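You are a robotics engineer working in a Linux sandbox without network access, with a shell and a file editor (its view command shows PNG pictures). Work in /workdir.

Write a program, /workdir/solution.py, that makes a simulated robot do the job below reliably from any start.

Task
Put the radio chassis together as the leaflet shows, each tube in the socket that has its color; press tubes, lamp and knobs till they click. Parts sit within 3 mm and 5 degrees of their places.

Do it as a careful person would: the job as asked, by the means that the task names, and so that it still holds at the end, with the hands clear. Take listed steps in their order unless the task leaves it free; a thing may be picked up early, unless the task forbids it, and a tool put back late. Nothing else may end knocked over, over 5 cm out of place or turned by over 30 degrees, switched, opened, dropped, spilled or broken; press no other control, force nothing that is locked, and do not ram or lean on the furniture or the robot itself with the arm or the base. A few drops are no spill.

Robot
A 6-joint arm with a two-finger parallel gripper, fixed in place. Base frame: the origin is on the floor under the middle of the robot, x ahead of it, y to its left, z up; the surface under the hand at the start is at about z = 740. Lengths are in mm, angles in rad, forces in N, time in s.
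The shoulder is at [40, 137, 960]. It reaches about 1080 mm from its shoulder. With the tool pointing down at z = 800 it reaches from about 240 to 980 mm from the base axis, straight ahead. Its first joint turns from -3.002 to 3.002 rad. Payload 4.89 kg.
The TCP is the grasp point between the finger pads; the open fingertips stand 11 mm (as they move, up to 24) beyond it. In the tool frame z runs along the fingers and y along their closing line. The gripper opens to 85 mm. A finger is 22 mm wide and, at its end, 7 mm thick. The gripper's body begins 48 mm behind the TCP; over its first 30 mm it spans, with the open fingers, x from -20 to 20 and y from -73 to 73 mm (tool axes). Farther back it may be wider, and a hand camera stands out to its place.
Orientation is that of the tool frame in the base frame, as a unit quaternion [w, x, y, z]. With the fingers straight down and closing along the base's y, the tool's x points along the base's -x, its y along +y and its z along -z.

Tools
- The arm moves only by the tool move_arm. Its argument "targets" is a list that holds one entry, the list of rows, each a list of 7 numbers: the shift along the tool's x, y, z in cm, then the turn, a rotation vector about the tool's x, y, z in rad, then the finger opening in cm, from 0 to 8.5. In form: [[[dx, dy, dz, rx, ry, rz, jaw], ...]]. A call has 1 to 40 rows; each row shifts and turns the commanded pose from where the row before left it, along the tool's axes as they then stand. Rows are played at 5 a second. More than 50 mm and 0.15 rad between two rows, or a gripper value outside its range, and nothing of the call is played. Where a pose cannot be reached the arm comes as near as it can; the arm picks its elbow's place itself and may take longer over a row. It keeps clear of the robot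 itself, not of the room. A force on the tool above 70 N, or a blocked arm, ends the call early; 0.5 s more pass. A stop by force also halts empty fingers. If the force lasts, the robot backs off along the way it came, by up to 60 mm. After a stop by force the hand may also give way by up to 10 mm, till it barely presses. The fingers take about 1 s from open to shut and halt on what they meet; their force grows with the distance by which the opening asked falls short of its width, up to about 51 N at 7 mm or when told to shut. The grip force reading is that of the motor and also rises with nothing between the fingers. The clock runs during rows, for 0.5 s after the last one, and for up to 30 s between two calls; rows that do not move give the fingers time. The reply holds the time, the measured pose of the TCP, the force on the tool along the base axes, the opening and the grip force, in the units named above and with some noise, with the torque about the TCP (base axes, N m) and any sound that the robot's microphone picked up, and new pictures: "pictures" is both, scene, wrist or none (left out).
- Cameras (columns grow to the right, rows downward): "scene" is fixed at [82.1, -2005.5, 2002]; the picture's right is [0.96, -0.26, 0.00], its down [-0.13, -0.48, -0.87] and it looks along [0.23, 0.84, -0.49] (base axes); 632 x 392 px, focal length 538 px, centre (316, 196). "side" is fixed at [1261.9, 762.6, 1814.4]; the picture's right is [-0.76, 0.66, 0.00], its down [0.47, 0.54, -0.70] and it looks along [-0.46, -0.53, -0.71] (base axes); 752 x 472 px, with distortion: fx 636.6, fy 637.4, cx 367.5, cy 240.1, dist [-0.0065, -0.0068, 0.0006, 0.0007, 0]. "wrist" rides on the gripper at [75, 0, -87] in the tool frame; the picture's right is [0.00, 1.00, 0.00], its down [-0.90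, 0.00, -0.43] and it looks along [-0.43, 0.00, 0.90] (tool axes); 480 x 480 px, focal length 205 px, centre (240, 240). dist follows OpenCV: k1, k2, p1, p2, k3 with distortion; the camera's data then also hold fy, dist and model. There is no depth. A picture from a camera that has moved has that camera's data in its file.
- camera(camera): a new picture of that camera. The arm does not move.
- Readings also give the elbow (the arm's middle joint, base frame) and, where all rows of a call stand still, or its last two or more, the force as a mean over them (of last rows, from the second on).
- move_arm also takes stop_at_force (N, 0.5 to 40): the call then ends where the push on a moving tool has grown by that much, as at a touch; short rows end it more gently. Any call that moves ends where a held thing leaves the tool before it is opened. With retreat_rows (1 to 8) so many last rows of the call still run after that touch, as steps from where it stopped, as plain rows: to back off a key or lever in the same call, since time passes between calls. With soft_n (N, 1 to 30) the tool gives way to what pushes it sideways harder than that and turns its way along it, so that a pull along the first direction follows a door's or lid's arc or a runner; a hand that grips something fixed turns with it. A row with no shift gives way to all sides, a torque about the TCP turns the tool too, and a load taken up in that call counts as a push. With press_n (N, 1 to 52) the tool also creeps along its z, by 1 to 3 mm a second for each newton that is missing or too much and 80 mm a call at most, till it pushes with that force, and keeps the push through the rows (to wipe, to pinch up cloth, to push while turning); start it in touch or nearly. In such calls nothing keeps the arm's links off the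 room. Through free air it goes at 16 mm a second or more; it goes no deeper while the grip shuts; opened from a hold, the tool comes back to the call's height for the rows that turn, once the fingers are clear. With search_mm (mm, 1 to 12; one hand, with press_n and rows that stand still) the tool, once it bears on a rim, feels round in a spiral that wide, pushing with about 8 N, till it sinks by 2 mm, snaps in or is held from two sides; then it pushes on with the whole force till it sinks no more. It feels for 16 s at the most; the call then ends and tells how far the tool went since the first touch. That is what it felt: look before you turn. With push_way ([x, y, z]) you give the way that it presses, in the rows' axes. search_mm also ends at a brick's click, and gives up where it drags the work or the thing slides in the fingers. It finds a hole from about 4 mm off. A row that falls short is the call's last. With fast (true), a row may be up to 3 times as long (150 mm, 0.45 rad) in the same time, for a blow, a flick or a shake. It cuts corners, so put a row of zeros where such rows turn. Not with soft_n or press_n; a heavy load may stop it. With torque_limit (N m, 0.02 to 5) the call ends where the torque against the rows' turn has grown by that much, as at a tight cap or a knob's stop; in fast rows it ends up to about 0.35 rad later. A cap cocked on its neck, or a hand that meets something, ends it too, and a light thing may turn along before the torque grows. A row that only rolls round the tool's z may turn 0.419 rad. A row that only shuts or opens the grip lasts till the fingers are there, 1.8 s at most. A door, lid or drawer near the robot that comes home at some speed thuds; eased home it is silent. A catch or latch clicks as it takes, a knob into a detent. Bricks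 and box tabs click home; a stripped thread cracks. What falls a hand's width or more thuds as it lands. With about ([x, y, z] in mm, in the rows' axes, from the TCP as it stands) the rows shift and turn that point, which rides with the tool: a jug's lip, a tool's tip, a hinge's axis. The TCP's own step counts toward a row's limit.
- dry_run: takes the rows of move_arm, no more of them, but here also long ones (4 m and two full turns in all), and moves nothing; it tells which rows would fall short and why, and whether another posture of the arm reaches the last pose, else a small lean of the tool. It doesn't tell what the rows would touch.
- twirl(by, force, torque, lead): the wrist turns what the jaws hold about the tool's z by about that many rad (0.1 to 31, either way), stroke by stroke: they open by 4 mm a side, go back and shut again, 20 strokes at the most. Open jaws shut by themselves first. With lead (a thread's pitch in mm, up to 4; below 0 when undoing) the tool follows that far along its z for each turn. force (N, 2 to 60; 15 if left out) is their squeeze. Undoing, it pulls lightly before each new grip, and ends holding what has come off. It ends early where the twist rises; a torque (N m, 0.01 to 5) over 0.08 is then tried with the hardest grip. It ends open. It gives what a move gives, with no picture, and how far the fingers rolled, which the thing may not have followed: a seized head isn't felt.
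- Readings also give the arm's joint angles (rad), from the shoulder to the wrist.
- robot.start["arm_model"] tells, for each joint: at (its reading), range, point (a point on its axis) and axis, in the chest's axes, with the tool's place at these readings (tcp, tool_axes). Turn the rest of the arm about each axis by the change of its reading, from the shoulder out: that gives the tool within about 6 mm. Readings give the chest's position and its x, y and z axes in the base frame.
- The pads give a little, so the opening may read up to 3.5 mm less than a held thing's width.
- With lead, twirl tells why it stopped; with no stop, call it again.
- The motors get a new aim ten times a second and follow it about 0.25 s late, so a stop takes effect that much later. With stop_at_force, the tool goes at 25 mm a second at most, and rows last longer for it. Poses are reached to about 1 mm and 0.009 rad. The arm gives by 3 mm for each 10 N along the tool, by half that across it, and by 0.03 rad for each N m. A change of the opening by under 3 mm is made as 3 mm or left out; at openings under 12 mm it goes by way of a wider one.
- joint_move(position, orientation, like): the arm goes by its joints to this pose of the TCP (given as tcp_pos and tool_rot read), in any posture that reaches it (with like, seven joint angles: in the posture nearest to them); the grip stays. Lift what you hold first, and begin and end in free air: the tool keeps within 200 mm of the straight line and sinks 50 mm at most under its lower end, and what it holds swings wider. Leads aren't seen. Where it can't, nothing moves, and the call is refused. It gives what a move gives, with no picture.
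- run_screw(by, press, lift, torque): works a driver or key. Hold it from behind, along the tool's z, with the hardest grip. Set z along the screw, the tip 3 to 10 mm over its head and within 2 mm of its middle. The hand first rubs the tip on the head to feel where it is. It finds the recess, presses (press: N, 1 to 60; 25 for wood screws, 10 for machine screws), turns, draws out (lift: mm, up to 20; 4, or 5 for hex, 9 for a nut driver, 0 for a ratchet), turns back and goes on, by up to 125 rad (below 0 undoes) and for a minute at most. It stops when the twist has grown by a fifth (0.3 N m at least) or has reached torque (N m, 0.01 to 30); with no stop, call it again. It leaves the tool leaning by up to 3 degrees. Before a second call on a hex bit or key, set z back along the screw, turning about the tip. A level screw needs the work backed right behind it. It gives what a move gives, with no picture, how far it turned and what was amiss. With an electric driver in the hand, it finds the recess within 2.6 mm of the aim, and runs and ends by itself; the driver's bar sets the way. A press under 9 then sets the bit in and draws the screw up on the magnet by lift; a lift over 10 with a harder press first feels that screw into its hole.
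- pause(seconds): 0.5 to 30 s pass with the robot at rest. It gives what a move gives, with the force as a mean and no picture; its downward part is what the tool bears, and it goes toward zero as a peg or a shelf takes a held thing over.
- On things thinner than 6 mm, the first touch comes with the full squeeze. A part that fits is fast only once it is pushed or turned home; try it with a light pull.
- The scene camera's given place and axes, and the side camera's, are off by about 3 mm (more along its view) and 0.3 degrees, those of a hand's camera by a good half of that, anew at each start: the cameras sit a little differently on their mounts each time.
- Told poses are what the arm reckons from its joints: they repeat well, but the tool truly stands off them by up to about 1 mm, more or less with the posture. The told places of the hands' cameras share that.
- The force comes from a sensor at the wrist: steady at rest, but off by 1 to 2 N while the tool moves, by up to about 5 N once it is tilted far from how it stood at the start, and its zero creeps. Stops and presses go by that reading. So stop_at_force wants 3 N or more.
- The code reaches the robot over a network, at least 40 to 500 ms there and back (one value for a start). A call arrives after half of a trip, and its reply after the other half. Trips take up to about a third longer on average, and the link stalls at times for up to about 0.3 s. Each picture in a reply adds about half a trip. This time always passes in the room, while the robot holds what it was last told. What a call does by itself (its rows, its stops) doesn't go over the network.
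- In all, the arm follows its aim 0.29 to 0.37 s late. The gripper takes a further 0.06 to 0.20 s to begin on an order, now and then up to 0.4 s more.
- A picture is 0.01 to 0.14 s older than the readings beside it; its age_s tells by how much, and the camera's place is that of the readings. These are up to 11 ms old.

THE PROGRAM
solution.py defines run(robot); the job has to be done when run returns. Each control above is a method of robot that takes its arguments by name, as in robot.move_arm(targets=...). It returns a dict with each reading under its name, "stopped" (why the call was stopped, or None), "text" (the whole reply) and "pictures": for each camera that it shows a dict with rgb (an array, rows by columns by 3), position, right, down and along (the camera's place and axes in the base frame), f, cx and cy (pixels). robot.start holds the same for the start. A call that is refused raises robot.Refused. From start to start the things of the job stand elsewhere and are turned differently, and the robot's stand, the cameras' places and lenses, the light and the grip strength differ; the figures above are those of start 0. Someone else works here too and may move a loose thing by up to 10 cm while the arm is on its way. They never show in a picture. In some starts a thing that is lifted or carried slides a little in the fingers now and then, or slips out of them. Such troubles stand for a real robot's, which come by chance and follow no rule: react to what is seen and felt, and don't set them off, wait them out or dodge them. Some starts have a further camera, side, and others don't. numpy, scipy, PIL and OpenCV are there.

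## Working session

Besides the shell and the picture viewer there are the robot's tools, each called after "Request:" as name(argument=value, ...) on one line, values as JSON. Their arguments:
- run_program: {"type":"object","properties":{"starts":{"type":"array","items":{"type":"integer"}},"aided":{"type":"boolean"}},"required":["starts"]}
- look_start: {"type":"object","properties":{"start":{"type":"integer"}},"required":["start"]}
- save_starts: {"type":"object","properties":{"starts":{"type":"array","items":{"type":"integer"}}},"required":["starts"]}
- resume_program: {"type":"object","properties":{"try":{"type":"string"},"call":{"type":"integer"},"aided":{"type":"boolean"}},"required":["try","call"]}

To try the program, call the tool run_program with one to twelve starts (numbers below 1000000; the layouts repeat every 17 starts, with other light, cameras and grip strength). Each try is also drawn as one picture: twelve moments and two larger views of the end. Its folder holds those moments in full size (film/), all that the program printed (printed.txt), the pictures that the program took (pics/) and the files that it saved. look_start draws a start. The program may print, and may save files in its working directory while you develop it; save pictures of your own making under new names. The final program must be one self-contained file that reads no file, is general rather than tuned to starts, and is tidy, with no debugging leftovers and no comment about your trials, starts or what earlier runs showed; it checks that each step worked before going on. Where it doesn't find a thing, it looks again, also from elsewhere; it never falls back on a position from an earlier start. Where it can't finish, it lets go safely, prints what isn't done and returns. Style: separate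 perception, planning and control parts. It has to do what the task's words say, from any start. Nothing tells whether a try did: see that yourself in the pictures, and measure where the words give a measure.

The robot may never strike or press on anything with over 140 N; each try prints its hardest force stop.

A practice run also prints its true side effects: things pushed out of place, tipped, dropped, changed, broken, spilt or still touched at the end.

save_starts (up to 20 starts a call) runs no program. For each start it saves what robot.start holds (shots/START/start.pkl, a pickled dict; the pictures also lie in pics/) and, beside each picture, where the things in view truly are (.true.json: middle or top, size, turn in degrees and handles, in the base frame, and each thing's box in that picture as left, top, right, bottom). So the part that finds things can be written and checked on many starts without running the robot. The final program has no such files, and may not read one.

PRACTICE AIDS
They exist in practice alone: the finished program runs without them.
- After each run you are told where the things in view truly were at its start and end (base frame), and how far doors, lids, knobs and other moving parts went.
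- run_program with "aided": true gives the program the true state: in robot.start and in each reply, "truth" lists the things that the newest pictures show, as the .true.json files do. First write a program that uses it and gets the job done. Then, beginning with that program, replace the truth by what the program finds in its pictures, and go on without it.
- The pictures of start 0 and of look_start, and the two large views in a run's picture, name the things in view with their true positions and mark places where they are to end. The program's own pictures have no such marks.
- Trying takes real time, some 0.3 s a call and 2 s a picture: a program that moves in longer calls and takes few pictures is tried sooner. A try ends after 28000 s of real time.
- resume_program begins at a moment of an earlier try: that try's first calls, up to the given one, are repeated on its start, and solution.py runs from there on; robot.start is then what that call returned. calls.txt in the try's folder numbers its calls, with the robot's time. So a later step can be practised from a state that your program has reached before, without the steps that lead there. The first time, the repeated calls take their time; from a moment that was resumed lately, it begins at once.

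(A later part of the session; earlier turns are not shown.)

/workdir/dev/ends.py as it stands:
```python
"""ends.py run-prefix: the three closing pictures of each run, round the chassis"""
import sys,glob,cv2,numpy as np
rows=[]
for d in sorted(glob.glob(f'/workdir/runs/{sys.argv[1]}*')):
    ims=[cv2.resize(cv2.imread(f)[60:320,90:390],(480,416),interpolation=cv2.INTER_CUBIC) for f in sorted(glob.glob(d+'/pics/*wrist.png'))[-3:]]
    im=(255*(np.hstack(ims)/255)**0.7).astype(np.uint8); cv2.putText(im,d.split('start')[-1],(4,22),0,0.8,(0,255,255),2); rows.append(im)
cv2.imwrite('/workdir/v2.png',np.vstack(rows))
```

View /workdir/v.png

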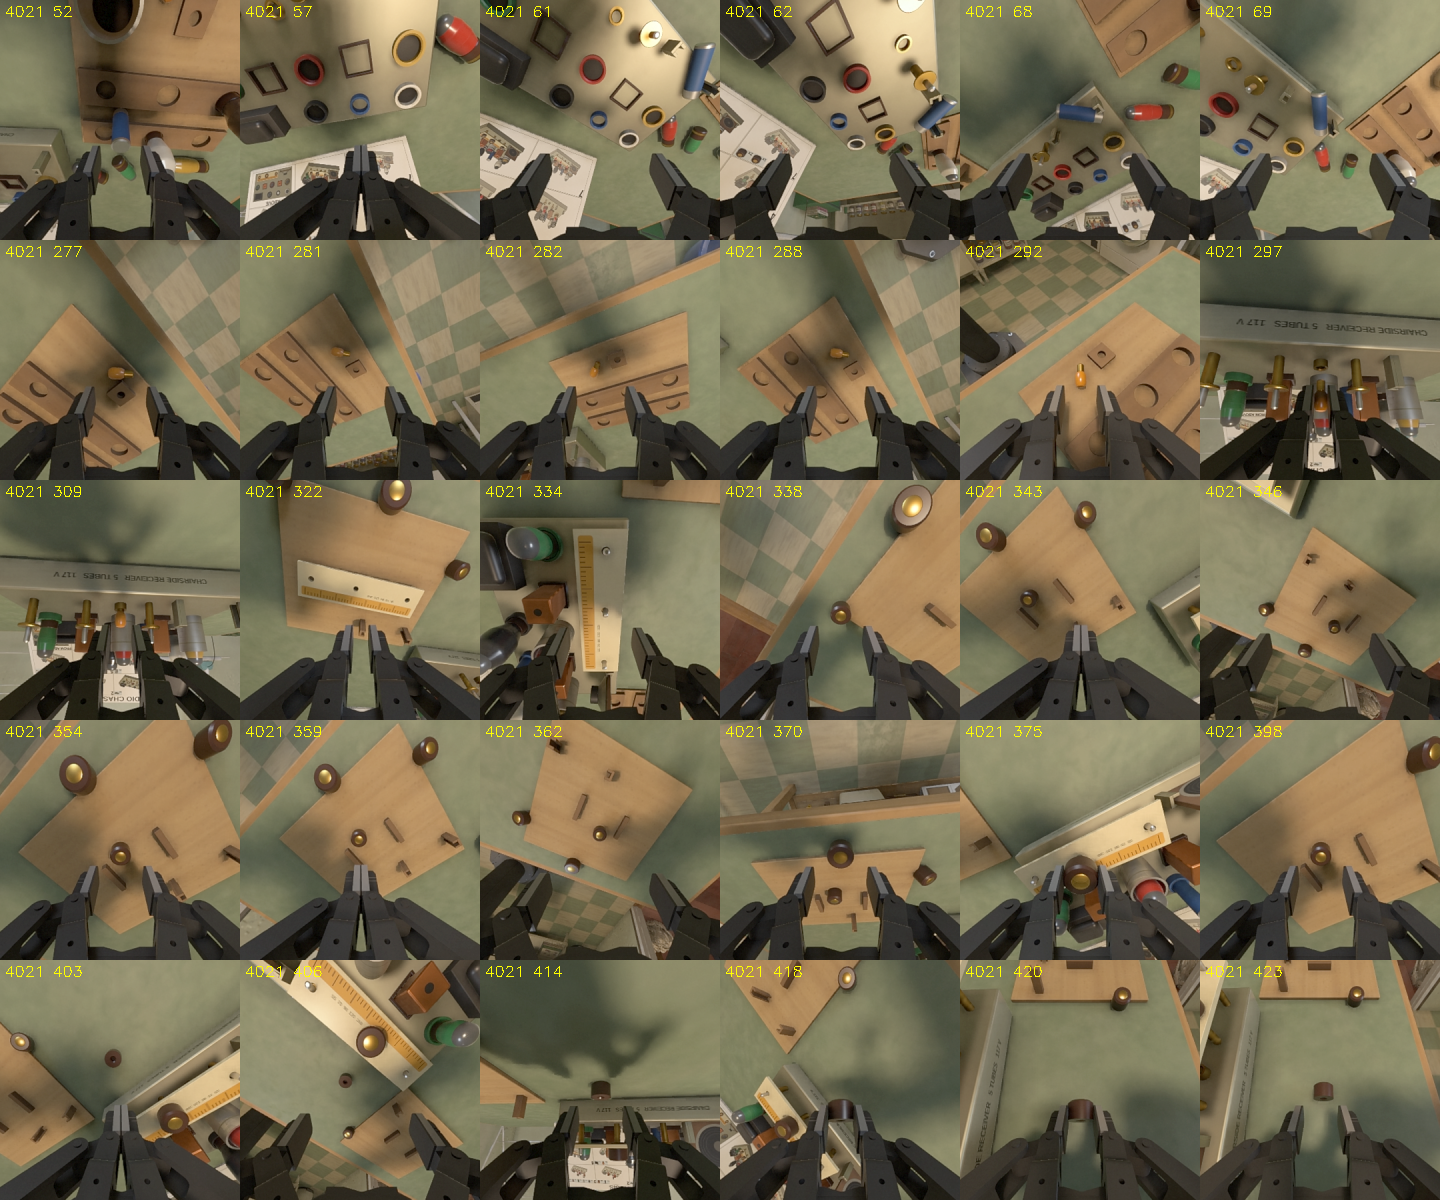

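```bash
cd /workdir && cmp solution.py final_028.py && echo same && wc -l solution.py && ls && df -h . | tail -1 && free -m
```

```text
same
2164 solution.py
build.py
dev
final_024.py
final_028.py
m0.png
m1.png
m2.png
pics
runs
shots
solution.py
src
src_014
src_015
src_019
src_020
src_020pre
src_023
src_024
src_028
start0
summ.py
v.png
v2.png
/dev/vda        252G  7.9G   74G  10% /
               total        used        free      shared  buff/cache   available
Mem:            3984         381        3522          13         328        3603
Swap:              0           0           0
```

Request:
run_program(starts=[4022,4023,4024,4025])

```text
start 4022: the program ran to its end; ended at 1363 s after 382 calls; force stops 0; side effects: none; picture: runs/029_start4022/film.png
truly, at the start (base frame, mm): radio chassis middle [822.0, -68.0, 785.0], turned -87.0 degrees; tube shield middle [586.0, 333.0, 775.0], turned -91.0 degrees; coil can middle [719.0, -385.0, 776.0], turned -89.0 degrees; tube shield middle [586.0, 107.0, 773.0], turned -47.0 degrees; coil can middle [564.0, -372.0, 776.0], turned 164.0 degrees; filter capacitor middle [616.0, 240.0, 779.0], turned 4.0 degrees; radio speaker middle [722.0, -299.0, 788.0], turned -89.0 degrees; dial plate middle [646.0, -359.0, 760.0], turned -89.0 degrees; gold radio tube middle [787.0, 166.0, 754.0], turned -28.0 degrees; red radio tube middle [735.0, 313.0, 785.0], turned -90.0 degrees; green radio tube middle [735.0, 157.0, 779.0], turned -90.0 degrees; white radio tube middle [787.0, 292.0, 758.0], turned 172.0 degrees; black radio tube middle [665.0, 313.0, 791.0], turned -90.0 degrees; dial lamp middle [598.0, 209.0, 753.0], turned 53.0 degrees; small radio knob middle [576.0, -432.0, 755.0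], turned -89.0 degrees; large tuning knob middle [584.0, -249.0, 755.0], turned 64.0 degrees
truly, at the end (base frame, mm): radio chassis middle [822.0, -68.0, 785.0], turned -87.0 degrees; tube shield middle [827.0, -70.0, 809.0], turned -141.0 degrees; coil can middle [823.0, -10.0, 810.0], turned 3.0 degrees; tube shield middle [819.0, 50.0, 809.0], turned -34.0 degrees; coil can middle [830.0, -130.0, 810.0], turned -177.0 degrees; filter capacitor middle [882.0, -15.0, 813.0], turned -23.0 degrees; radio speaker middle [759.0, 26.0, 821.0], turned -87.0 degrees; dial plate middle [767.0, -118.0, 816.0], turned -87.0 degrees; gold radio tube middle [819.0, 50.0, 821.0], turned 127.0 degrees; red radio tube middle [826.0, -70.0, 821.0], turned -143.0 degrees; green radio tube middle [834.0, -190.0, 815.0], turned -135.0 degrees; white radio tube middle [877.0, 53.0, 825.0], turned -135.0 degrees; black radio tube middle [885.0, -82.0, 827.0], turned -116.0 degrees; small radio knob middle [766.0, -188.0, 829.0], turned -60.0 degrees; large tuning knob middle [763.0, -126.0, 829.0], turned 85.0 degrees; small radio knob middle [758.0, -48.0, 829.0], turned -32.0 degrees
shield: it is no longer where it was
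The radio is put together.

start 4023: the program ran to its end; ended at 1476 s after 393 calls; force stops 0; side effects: none; picture: runs/029_start4023/film.png
truly, at the start (base frame, mm): radio chassis middle [799.0, -212.0, 785.0], turned -86.0 degrees; tube shield middle [517.0, 167.0, 775.0], turned 89.0 degrees; coil can middle [629.0, -677.0, 754.0], turned -139.0 degrees; tube shield middle [510.0, 21.0, 775.0], turned 75.0 degrees; coil can middle [682.0, -595.0, 776.0], turned -90.0 degrees; filter capacitor middle [580.0, -21.0, 779.0], turned -133.0 degrees; radio speaker middle [574.0, -316.0, 757.0], turned 4.0 degrees; dial plate middle [610.0, -505.0, 760.0], turned -90.0 degrees; gold radio tube middle [615.0, 85.0, 785.0], turned -90.0 degrees; red radio tube middle [749.0, 57.0, 754.0], turned 67.0 degrees; green radio tube middle [745.0, 168.0, 753.0], turned -136.0 degrees; white radio tube middle [685.0, 85.0, 789.0], turned -90.0 degrees; black radio tube middle [615.0, 163.0, 791.0], turned -90.0 degrees; dial lamp middle [509.0, 102.0, 753.0], turned -32.0 degrees; small radio knob middle [500.0, -608.0, 754.0], turned -43.0 degrees; large tuning knob middle [521.0, -435.0, 755.0], turned -99.0 degrees
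truly, at the end (base frame, mm): radio chassis middle [799.0, -212.0, 785.0], turned -86.0 degrees; tube shield middle [803.0, -214.0, 809.0], turned 69.0 degrees; coil can middle [799.0, -153.0, 810.0], turned -176.0 degrees; tube shield middle [795.0, -94.0, 809.0], turned 72.0 degrees; coil can middle [807.0, -274.0, 810.0], turned 4.0 degrees; filter capacitor middle [858.0, -158.0, 813.0], turned -138.0 degrees; radio speaker middle [735.0, -118.0, 821.0], turned -86.0 degrees; dial plate middle [744.0, -262.0, 816.0], turned -86.0 degrees; gold radio tube middle [795.0, -94.0, 821.0], turned -115.0 degrees; red radio tube middle [803.0, -214.0, 821.0], turned -168.0 degrees; green radio tube middle [811.0, -334.0, 815.0], turned -117.0 degrees; white radio tube middle [853.0, -90.0, 825.0], turned -92.0 degrees; black radio tube middle [862.0, -226.0, 827.0], turned -108.0 degrees; small radio knob middle [734.0, -192.0, 829.0], turned -84.0 degrees; large tuning knob middle [739.0, -270.0, 829.0], turned -74.0 degrees; small radio knob middle [743.0, -332.0, 829.0], turned -146.0 degrees
coil can: the arm stopped on its way
coil can: it does not sit in its place
The radio is put together.

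start 4024: the program ran to its end; ended at 1161 s after 323 calls; force stops 0; side effects: none; picture: runs/029_start4024/film.png
truly, at the start (base frame, mm): radio chassis middle [819.0, -116.0, 785.0], turned -93.0 degrees; tube shield middle [544.0, 303.0, 772.0], turned -2.0 degrees; coil can middle [753.0, -451.0, 776.0], turned -6.0 degrees; tube shield middle [544.0, 119.0, 773.0], turned -103.0 degrees; coil can middle [732.0, -495.0, 776.0], turned -90.0 degrees; filter capacitor middle [702.0, 117.0, 779.0], turned -168.0 degrees; radio speaker middle [736.0, -347.0, 788.0], turned -90.0 degrees; dial plate middle [660.0, -405.0, 760.0], turned -90.0 degrees; gold radio tube middle [665.0, 185.0, 785.0], turned -90.0 degrees; red radio tube middle [735.0, 263.0, 785.0], turned -90.0 degrees; green radio tube middle [842.0, 62.0, 753.0], turned 137.0 degrees; white radio tube middle [866.0, 204.0, 758.0], turned -159.0 degrees; black radio tube middle [665.0, 263.0, 791.0], turned -90.0 degrees; dial lamp middle [612.0, 73.0, 753.0], turned -61.0 degrees; small radio knob middle [566.0, -519.0, 755.0], turned -156.0 degrees; large tuning knob middle [547.0, -303.0, 753.0], turned -63.0 degrees
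truly, at the end (base frame, mm): radio chassis middle [819.0, -116.0, 785.0], turned -93.0 degrees; tube shield middle [822.0, -119.0, 809.0], turned -54.0 degrees; coil can middle [825.0, -59.0, 810.0], turned -3.0 degrees; tube shield middle [828.0, 1.0, 809.0], turned -122.0 degrees; coil can middle [820.0, -179.0, 810.0], turned -3.0 degrees; filter capacitor middle [883.0, -69.0, 813.0], turned -178.0 degrees; radio speaker middle [766.0, -16.0, 821.0], turned -93.0 degrees; dial plate middle [758.0, -160.0, 816.0], turned -93.0 degrees; gold radio tube middle [828.0, 2.0, 821.0], turned -95.0 degrees; red radio tube middle [823.0, -118.0, 821.0], turned -149.0 degrees; green radio tube middle [817.0, -238.0, 815.0], turned -148.0 degrees; white radio tube middle [886.0, -1.0, 825.0], turned 113.0 degrees; black radio tube middle [880.0, -137.0, 827.0], turned -123.0 degrees; dial lamp middle [762.0, -126.0, 795.0], turned 176.0 degrees; small radio knob middle [750.0, -229.0, 829.0], turned -138.0 degrees; large tuning knob middle [753.0, -167.0, 829.0], turned -117.0 degrees
large knob: it is no longer where it was
The radio is put together.

start 4025: the program ran to its end; ended at 1529 s after 383 calls; force stops 0; side effects: none; picture: runs/029_start4025/film.png
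truly, at the start (base frame, mm): radio chassis middle [887.0, -13.0, 785.0], turned -93.0 degrees; tube shield middle [606.0, 401.0, 772.0], turned -159.0 degrees; coil can middle [853.0, -383.0, 754.0], turned -3.0 degrees; tube shield middle [649.0, 242.0, 775.0], turned -80.0 degrees; coil can middle [749.0, -427.0, 776.0], turned -177.0 degrees; filter capacitor middle [657.0, 334.0, 779.0], turned 169.0 degrees; radio speaker middle [783.0, -254.0, 788.0], turned -89.0 degrees; dial plate middle [708.0, -314.0, 760.0], turned -89.0 degrees; gold radio tube middle [786.0, 285.0, 785.0], turned 130.0 degrees; red radio tube middle [785.0, 363.0, 785.0], turned -90.0 degrees; green radio tube middle [848.0, 255.0, 754.0], turned 59.0 degrees; white radio tube middle [854.0, 339.0, 758.0], turned -4.0 degrees; black radio tube middle [715.0, 363.0, 791.0], turned -90.0 degrees; dial lamp middle [589.0, 179.0, 747.0], turned 167.0 degrees; small radio knob middle [657.0, -425.0, 755.0], turned -152.0 degrees; large tuning knob middle [614.0, -264.0, 755.0], turned 107.0 degrees
truly, at the end (base frame, mm): radio chassis middle [887.0, -13.0, 785.0], turned -93.0 degrees; tube shield middle [896.0, 104.0, 809.0], turned 159.0 degrees; coil can middle [893.0, 45.0, 810.0], turned 87.0 degrees; tube shield middle [891.0, -15.0, 809.0], turned -106.0 degrees; coil can middle [888.0, -76.0, 810.0], turned -93.0 degrees; filter capacitor middle [951.0, 34.0, 813.0], turned 57.0 degrees; radio speaker middle [834.0, 87.0, 821.0], turned -93.0 degrees; dial plate middle [827.0, -57.0, 816.0], turned -93.0 degrees; gold radio tube middle [896.0, 105.0, 821.0], turned 112.0 degrees; red radio tube middle [891.0, -15.0, 821.0], turned -142.0 degrees; green radio tube middle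 [886.0, -135.0, 815.0], turned 168.0 degrees; white radio tube middle [954.0, 102.0, 825.0], turned 121.0 degrees; black radio tube middle [948.0, -34.0, 827.0], turned 155.0 degrees; small radio knob middle [825.0, 14.0, 829.0], turned -165.0 degrees; large tuning knob middle [822.0, -64.0, 829.0], turned 132.0 degrees; small radio knob middle [819.0, -126.0, 829.0], turned -5.0 degrees
shield: it is no longer where it was
The radio is put together.
```

```bash
cd /workdir && python dev/ends.py 029 && cat runs/029_start4023/printed.txt && ls runs/029_start4023
```

```text
coil can: the arm stopped on its way
coil can: it does not sit in its place
The radio is put together.
calls.txt
film
film.png
pics
printed.txt
solution.py
```

View /workdir/v2.png

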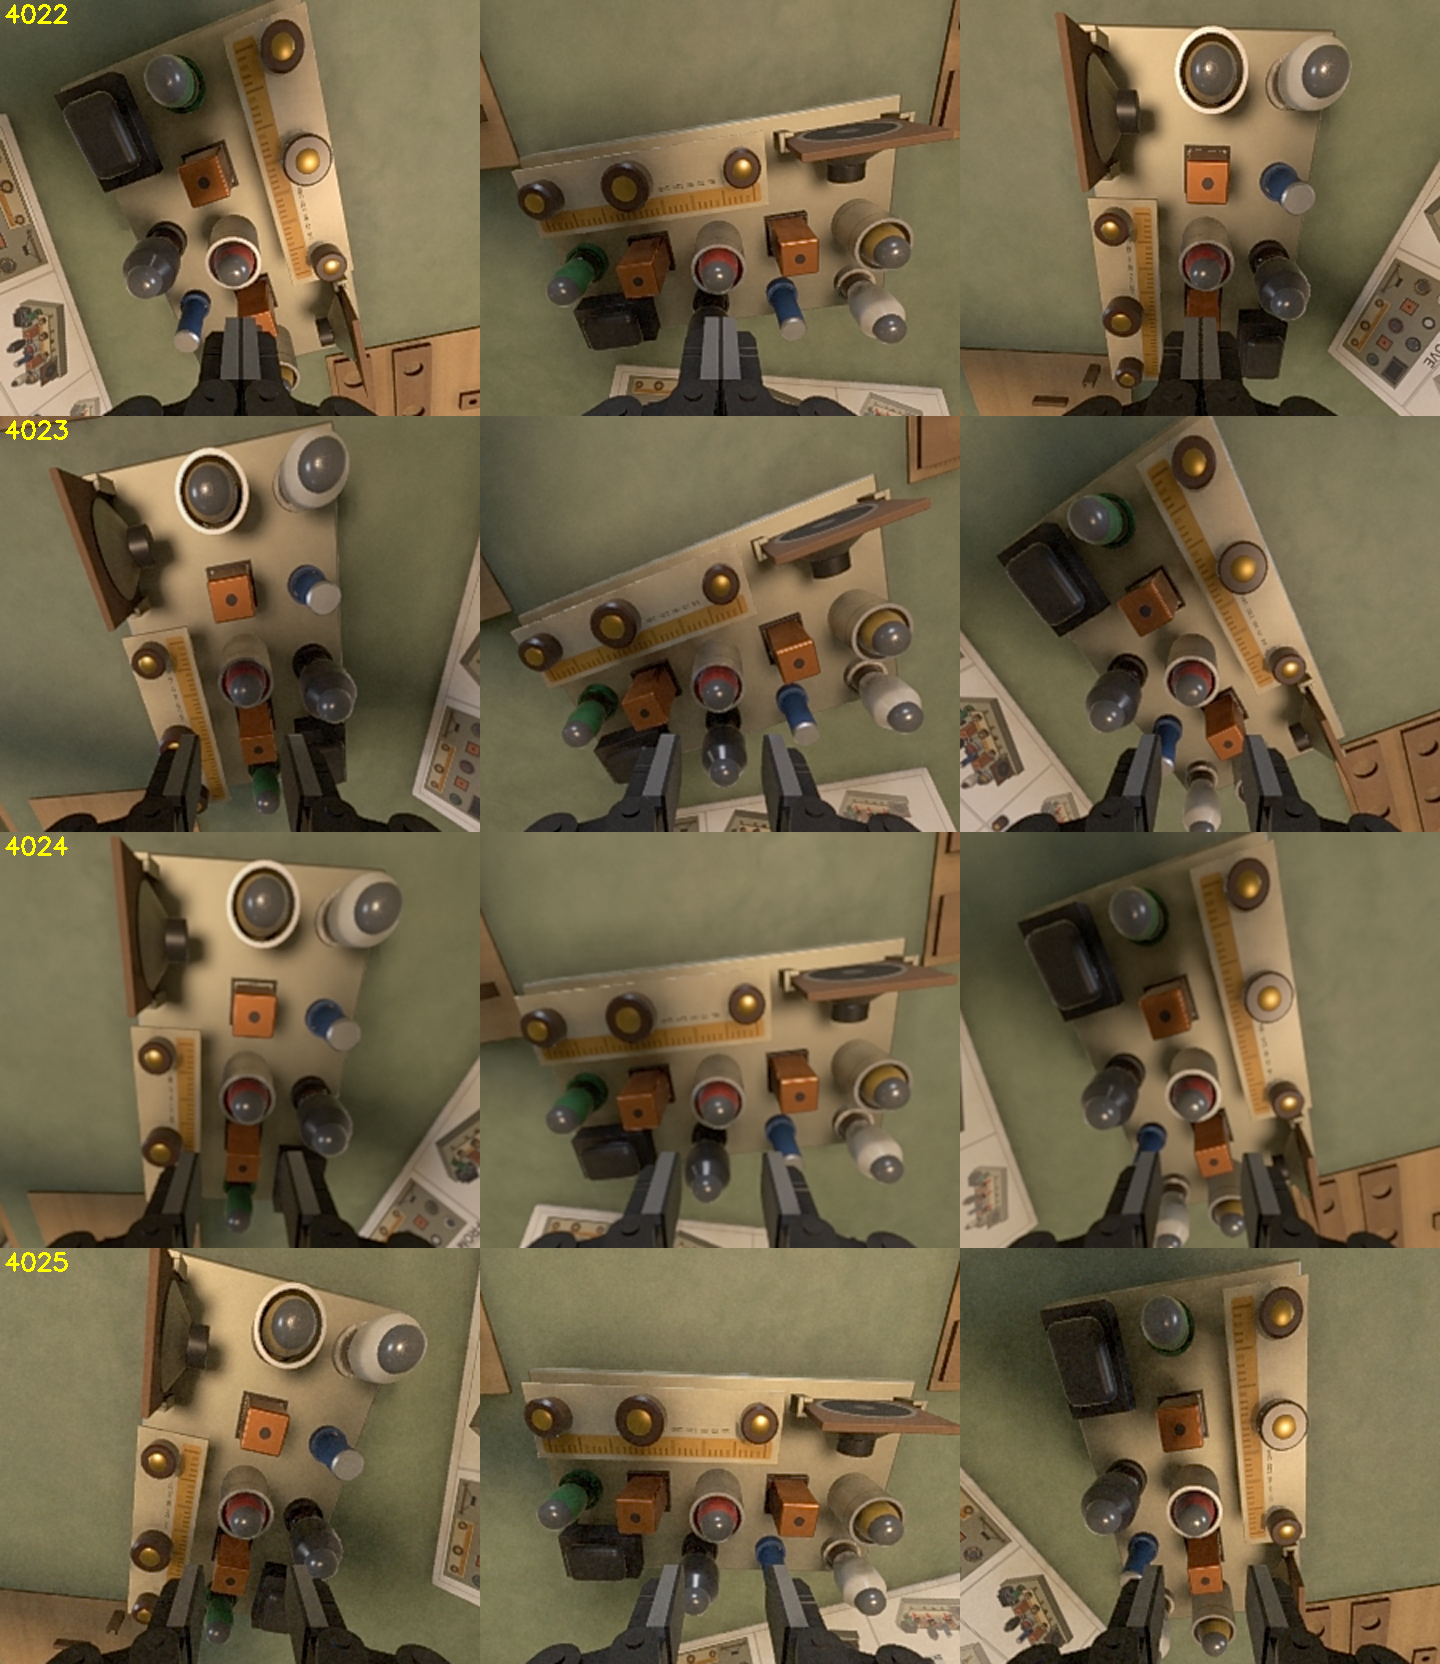

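```bash
cd /workdir && cat dev/pick.py dev/mon.py; head -c 1500 runs/029_start4023/calls.txt; echo; grep -n -i -E "stop|thud|click|left" runs/029_start4023/calls.txt | cut -c1-220 | head -40; ls runs/029_start4023/pics | head -80 | tr '\n' ' '
```

```text
"""pick.py cols run:k,k ...: chosen wrist pictures"""
import sys,glob,cv2,numpy as np
cols=int(sys.argv[1]); s=1440//cols; ims=[]
for a in sys.argv[2:]:
    run,ks=a.split(':')
    for k in ks.split(','):
        im=cv2.imread(glob.glob(f'/workdir/runs/*{run}/pics/{int(k):03d}_wrist.png')[-1])[40:400,60:420]
        im=(255*(cv2.resize(im,(s,s),interpolation=cv2.INTER_AREA)/255)**0.7).astype(np.uint8); cv2.putText(im,f'{run[-4:]} {k}',(4,16),0,0.5,(0,255,255),1); ims.append(im)
while len(ims)%cols: ims.append(np.zeros((s,s,3),np.uint8))
cv2.imwrite('/workdir/v.png',np.vstack([np.hstack(ims[i:i+cols]) for i in range(0,len(ims),cols)]))
"""mon.py run first last [cols]: montage of the program's wrist pictures"""
import sys,glob,cv2,numpy as np
run,a,b=sys.argv[1],int(sys.argv[2]),int(sys.argv[3]); cols=int(sys.argv[4]) if len(sys.argv)>4 else 4
fs=[f for f in sorted(glob.glob(f'/workdir/runs/{run}/pics/*wrist.png')) if a<=int(f.split('/')[-1].split('_')[0])<=b]
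s=1280//cols; ims=[]
for f in fs:
    im=cv2.resize(cv2.imread(f),(s,s),interpolation=cv2.INTER_AREA); im=(255*(im/255)**0.7).astype(np.uint8)
    cv2.putText(im,f.split('/')[-1][:3],(4,18),0,0.6,(0,255,255),2); ims.append(im)
while len(ims)%cols: ims.append(np.zeros((s,s,3),np.uint8))
cv2.imwrite('/workdir/v.png',np.vstack([np.hstack(ims[i:i+cols]) for i in range(0,len(ims),cols)]))
1 4.8 s move_arm
2 8.3 s move_arm
3 11.8 s move_arm
4 15.3 s move_arm
5 18.5 s move_arm
6 22.2 s move_arm
7 25.9 s move_arm
8 29.7 s move_arm
9 33.4 s move_arm
10 46.2 s move_arm
11 51.3 s move_arm
12 57.5 s move_arm
13 62.5 s move_arm
14 67.6 s move_arm
15 73.3 s move_arm
16 78.1 s move_arm
17 94.0 s move_arm
18 98.0 s move_arm
19 103.2 s move_arm
20 107.9 s move_arm
21 112.2 s move_arm
22 117.1 s move_arm
23 121.3 s move_arm
24 131.4 s move_arm
25 135.6 s move_arm
26 140.5 s move_arm
27 144.7 s move_arm
28 149.2 s move_arm
29 154.0 s move_arm
30 158.1 s move_arm
31 195.7 s move_arm
32 201.3 s move_arm
33 203.4 s move_arm
34 207.7 s move_arm
35 212.6 s move_arm
36 214.5 s move_arm
37 216.5 s move_arm
38 221.5 s move_arm
39 223.3 s move_arm
40 228.1 s move_arm
41 229.6 s move_arm
42 231.8 s move_arm
43 236.6 s move_arm
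44 242.0 s move_arm
45 243.9 s move_arm
46 249.2 s move_arm
47 253.9 s move_arm
48 255.6 s move_arm
49 257.7 s move_arm
50 264.2 s move_arm
51 266.7 s move_arm
52 268.8 s move_arm
53 270.5 s move_arm
54 274.5 s move_arm
55 276.0 s move_arm
56 278.3 s move_arm
57 282.9 s move_arm
58 288.2 s move_arm
59 296.8 s move_arm
60 304.4 s move_arm
61 307.2 s move_arm
62 310.3 s move_arm
63 315.2 s move_arm
64 317.1 s move_arm
65 319.0 s move_arm
66 320.2 s move_arm
67 322.9 s move_arm
68 325.4 s move_arm
69 332.1 s move_arm
70 336.6 s move_arm
71 341.6 s move_arm
72 346.5 s move_arm
73 351.3 s move_arm
74 358.7 s move_arm
75 364.0 s move_arm
76 368.0 s move_arm
77 371.1 
000_scene.json 000_scene.png 000_side.json 000_side.png 000_wrist.json 000_wrist.png 001_wrist.json 001_wrist.png 002_wrist.json 002_wrist.png 004_wrist.json 004_wrist.png 005_wrist.json 005_wrist.png 007_wrist.json 007_wrist.png 008_wrist.json 008_wrist.png 010_wrist.json 010_wrist.png 011_wrist.json 011_wrist.png 013_wrist.json 013_wrist.png 014_wrist.json 014_wrist.png 016_wrist.json 016_wrist.png 018_wrist.json 018_wrist.png 020_wrist.json 020_wrist.png 021_wrist.json 021_wrist.png 023_wrist.json 023_wrist.png 025_wrist.json 025_wrist.png 026_wrist.json 026_wrist.png 028_wrist.json 028_wrist.png 029_wrist.json 029_wrist.png 031_wrist.json 031_wrist.png 032_wrist.json 032_wrist.png 034_wrist.json 034_wrist.png 035_wrist.json 035_wrist.png 037_wrist.json 037_wrist.png 039_wrist.json 039_wrist.png 040_wrist.json 040_wrist.png 042_wrist.json 042_wrist.png 043_wrist.json 043_wrist.png 045_wrist.json 045_wrist.png 046_wrist.json 046_wrist.png 048_wrist.json 048_wrist.png 050_wrist.json 050_wrist.png 052_wrist.json 052_wrist.png 057_wrist.json 057_wrist.png 062_wrist.json 062_wrist.png 063_wrist.json 063_wrist.png 065_wrist.json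 065_wrist.png 
```

```bash
cd /workdir && python dev/mon.py 029_start4023 40 135 7; ls runs/029_start4023/pics/*wrist.png | wc -l
```

```text
185
```

View /workdir/v.png

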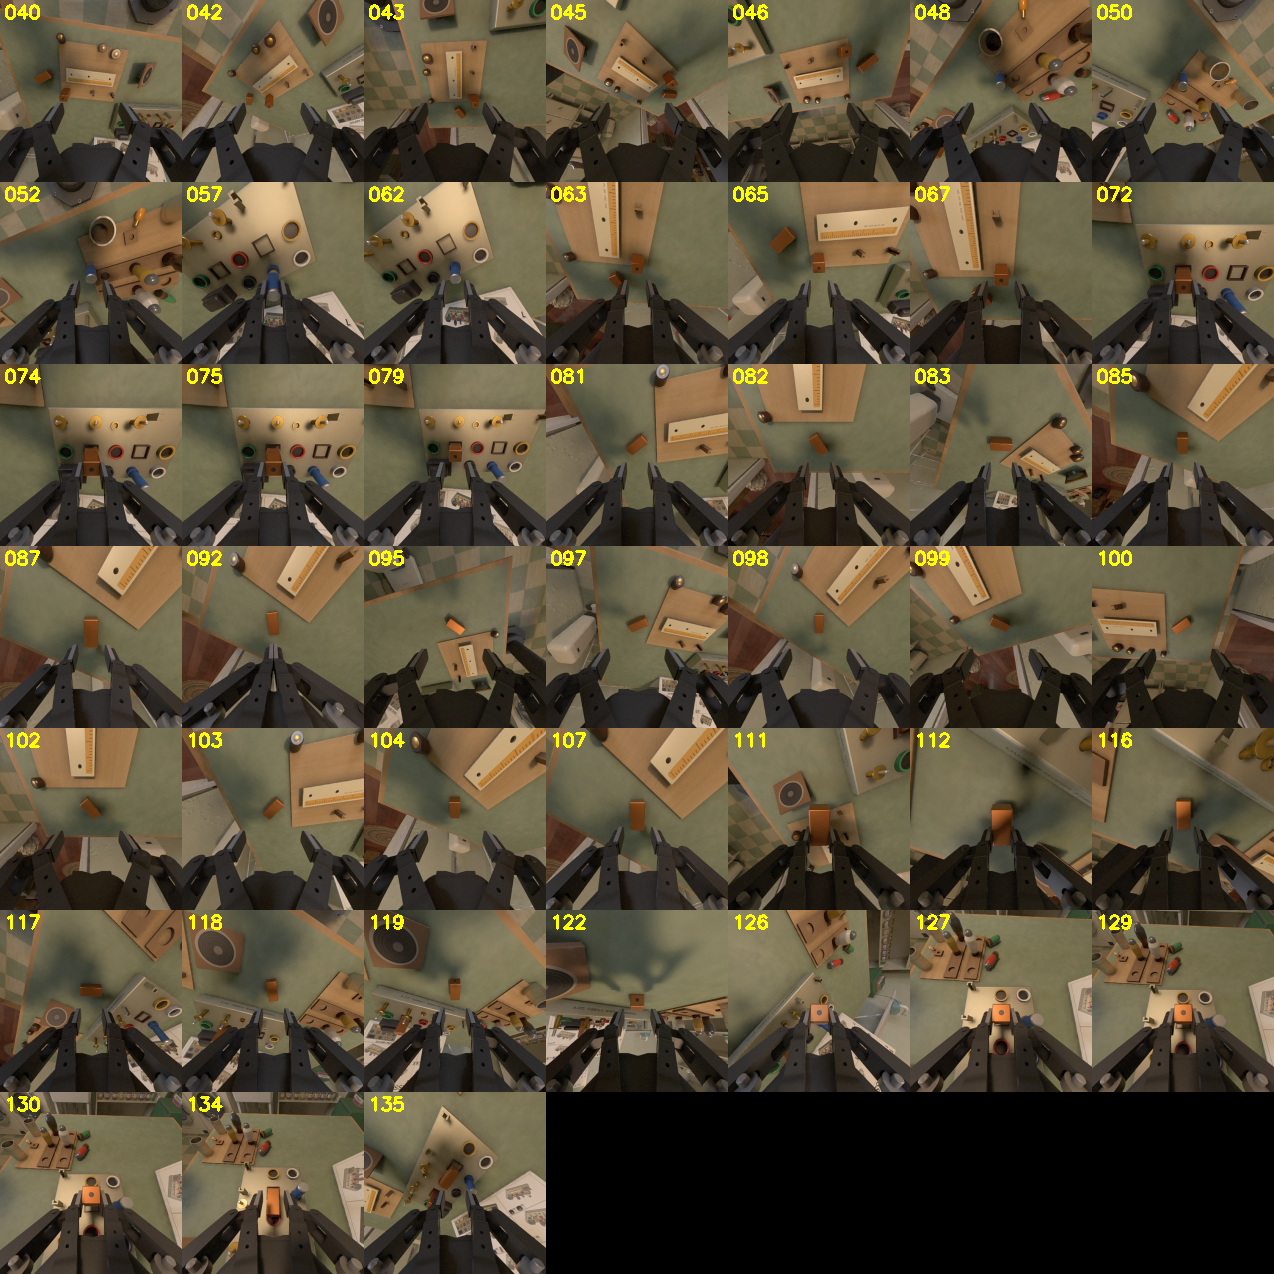

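```bash
cd /workdir && ls runs/029_start4023/pics/*wrist.png | sed 's/.*\///;s/_wrist.png//' | awk '$1>=120 && $1<=185' | tr '\n' ' '; sed -n 120,150p runs/029_start4023/calls.txt; python dev/pick.py 4 4023:122,126,127,129,130,134,135,$(ls runs/029_start4023/pics/*wrist.png | sed 's/.*\///;s/_wrist.png//' | awk '$1>135' | head -13 | sed 's/^0*//' | paste -sd,)
```

```text
122 126 127 129 130 134 135 136 138 139 140 141 142 144 145 146 148 150 151 152 154 159 160 161 162 163 164 166 172 174 175 176 178 183 120 542.7 s move_arm
121 544.5 s move_arm
122 546.5 s move_arm
123 551.7 s move_arm
124 556.8 s move_arm
125 559.6 s move_arm
126 562.1 s move_arm
127 568.6 s move_arm
128 574.2 s move_arm
129 576.8 s move_arm
130 578.9 s move_arm
131 582.5 s move_arm
132 599.8 s move_arm
133 601.1 s move_arm
134 602.7 s move_arm
135 604.9 s move_arm
136 610.8 s move_arm
137 616.4 s move_arm
138 622.0 s move_arm
139 624.0 s move_arm
140 628.3 s move_arm
141 633.0 s move_arm
142 634.9 s move_arm
143 637.0 s move_arm
144 643.1 s move_arm
145 644.9 s move_arm
146 649.0 s move_arm
147 650.7 s move_arm
148 652.4 s move_arm
149 653.8 s move_arm
150 655.3 s move_arm
```

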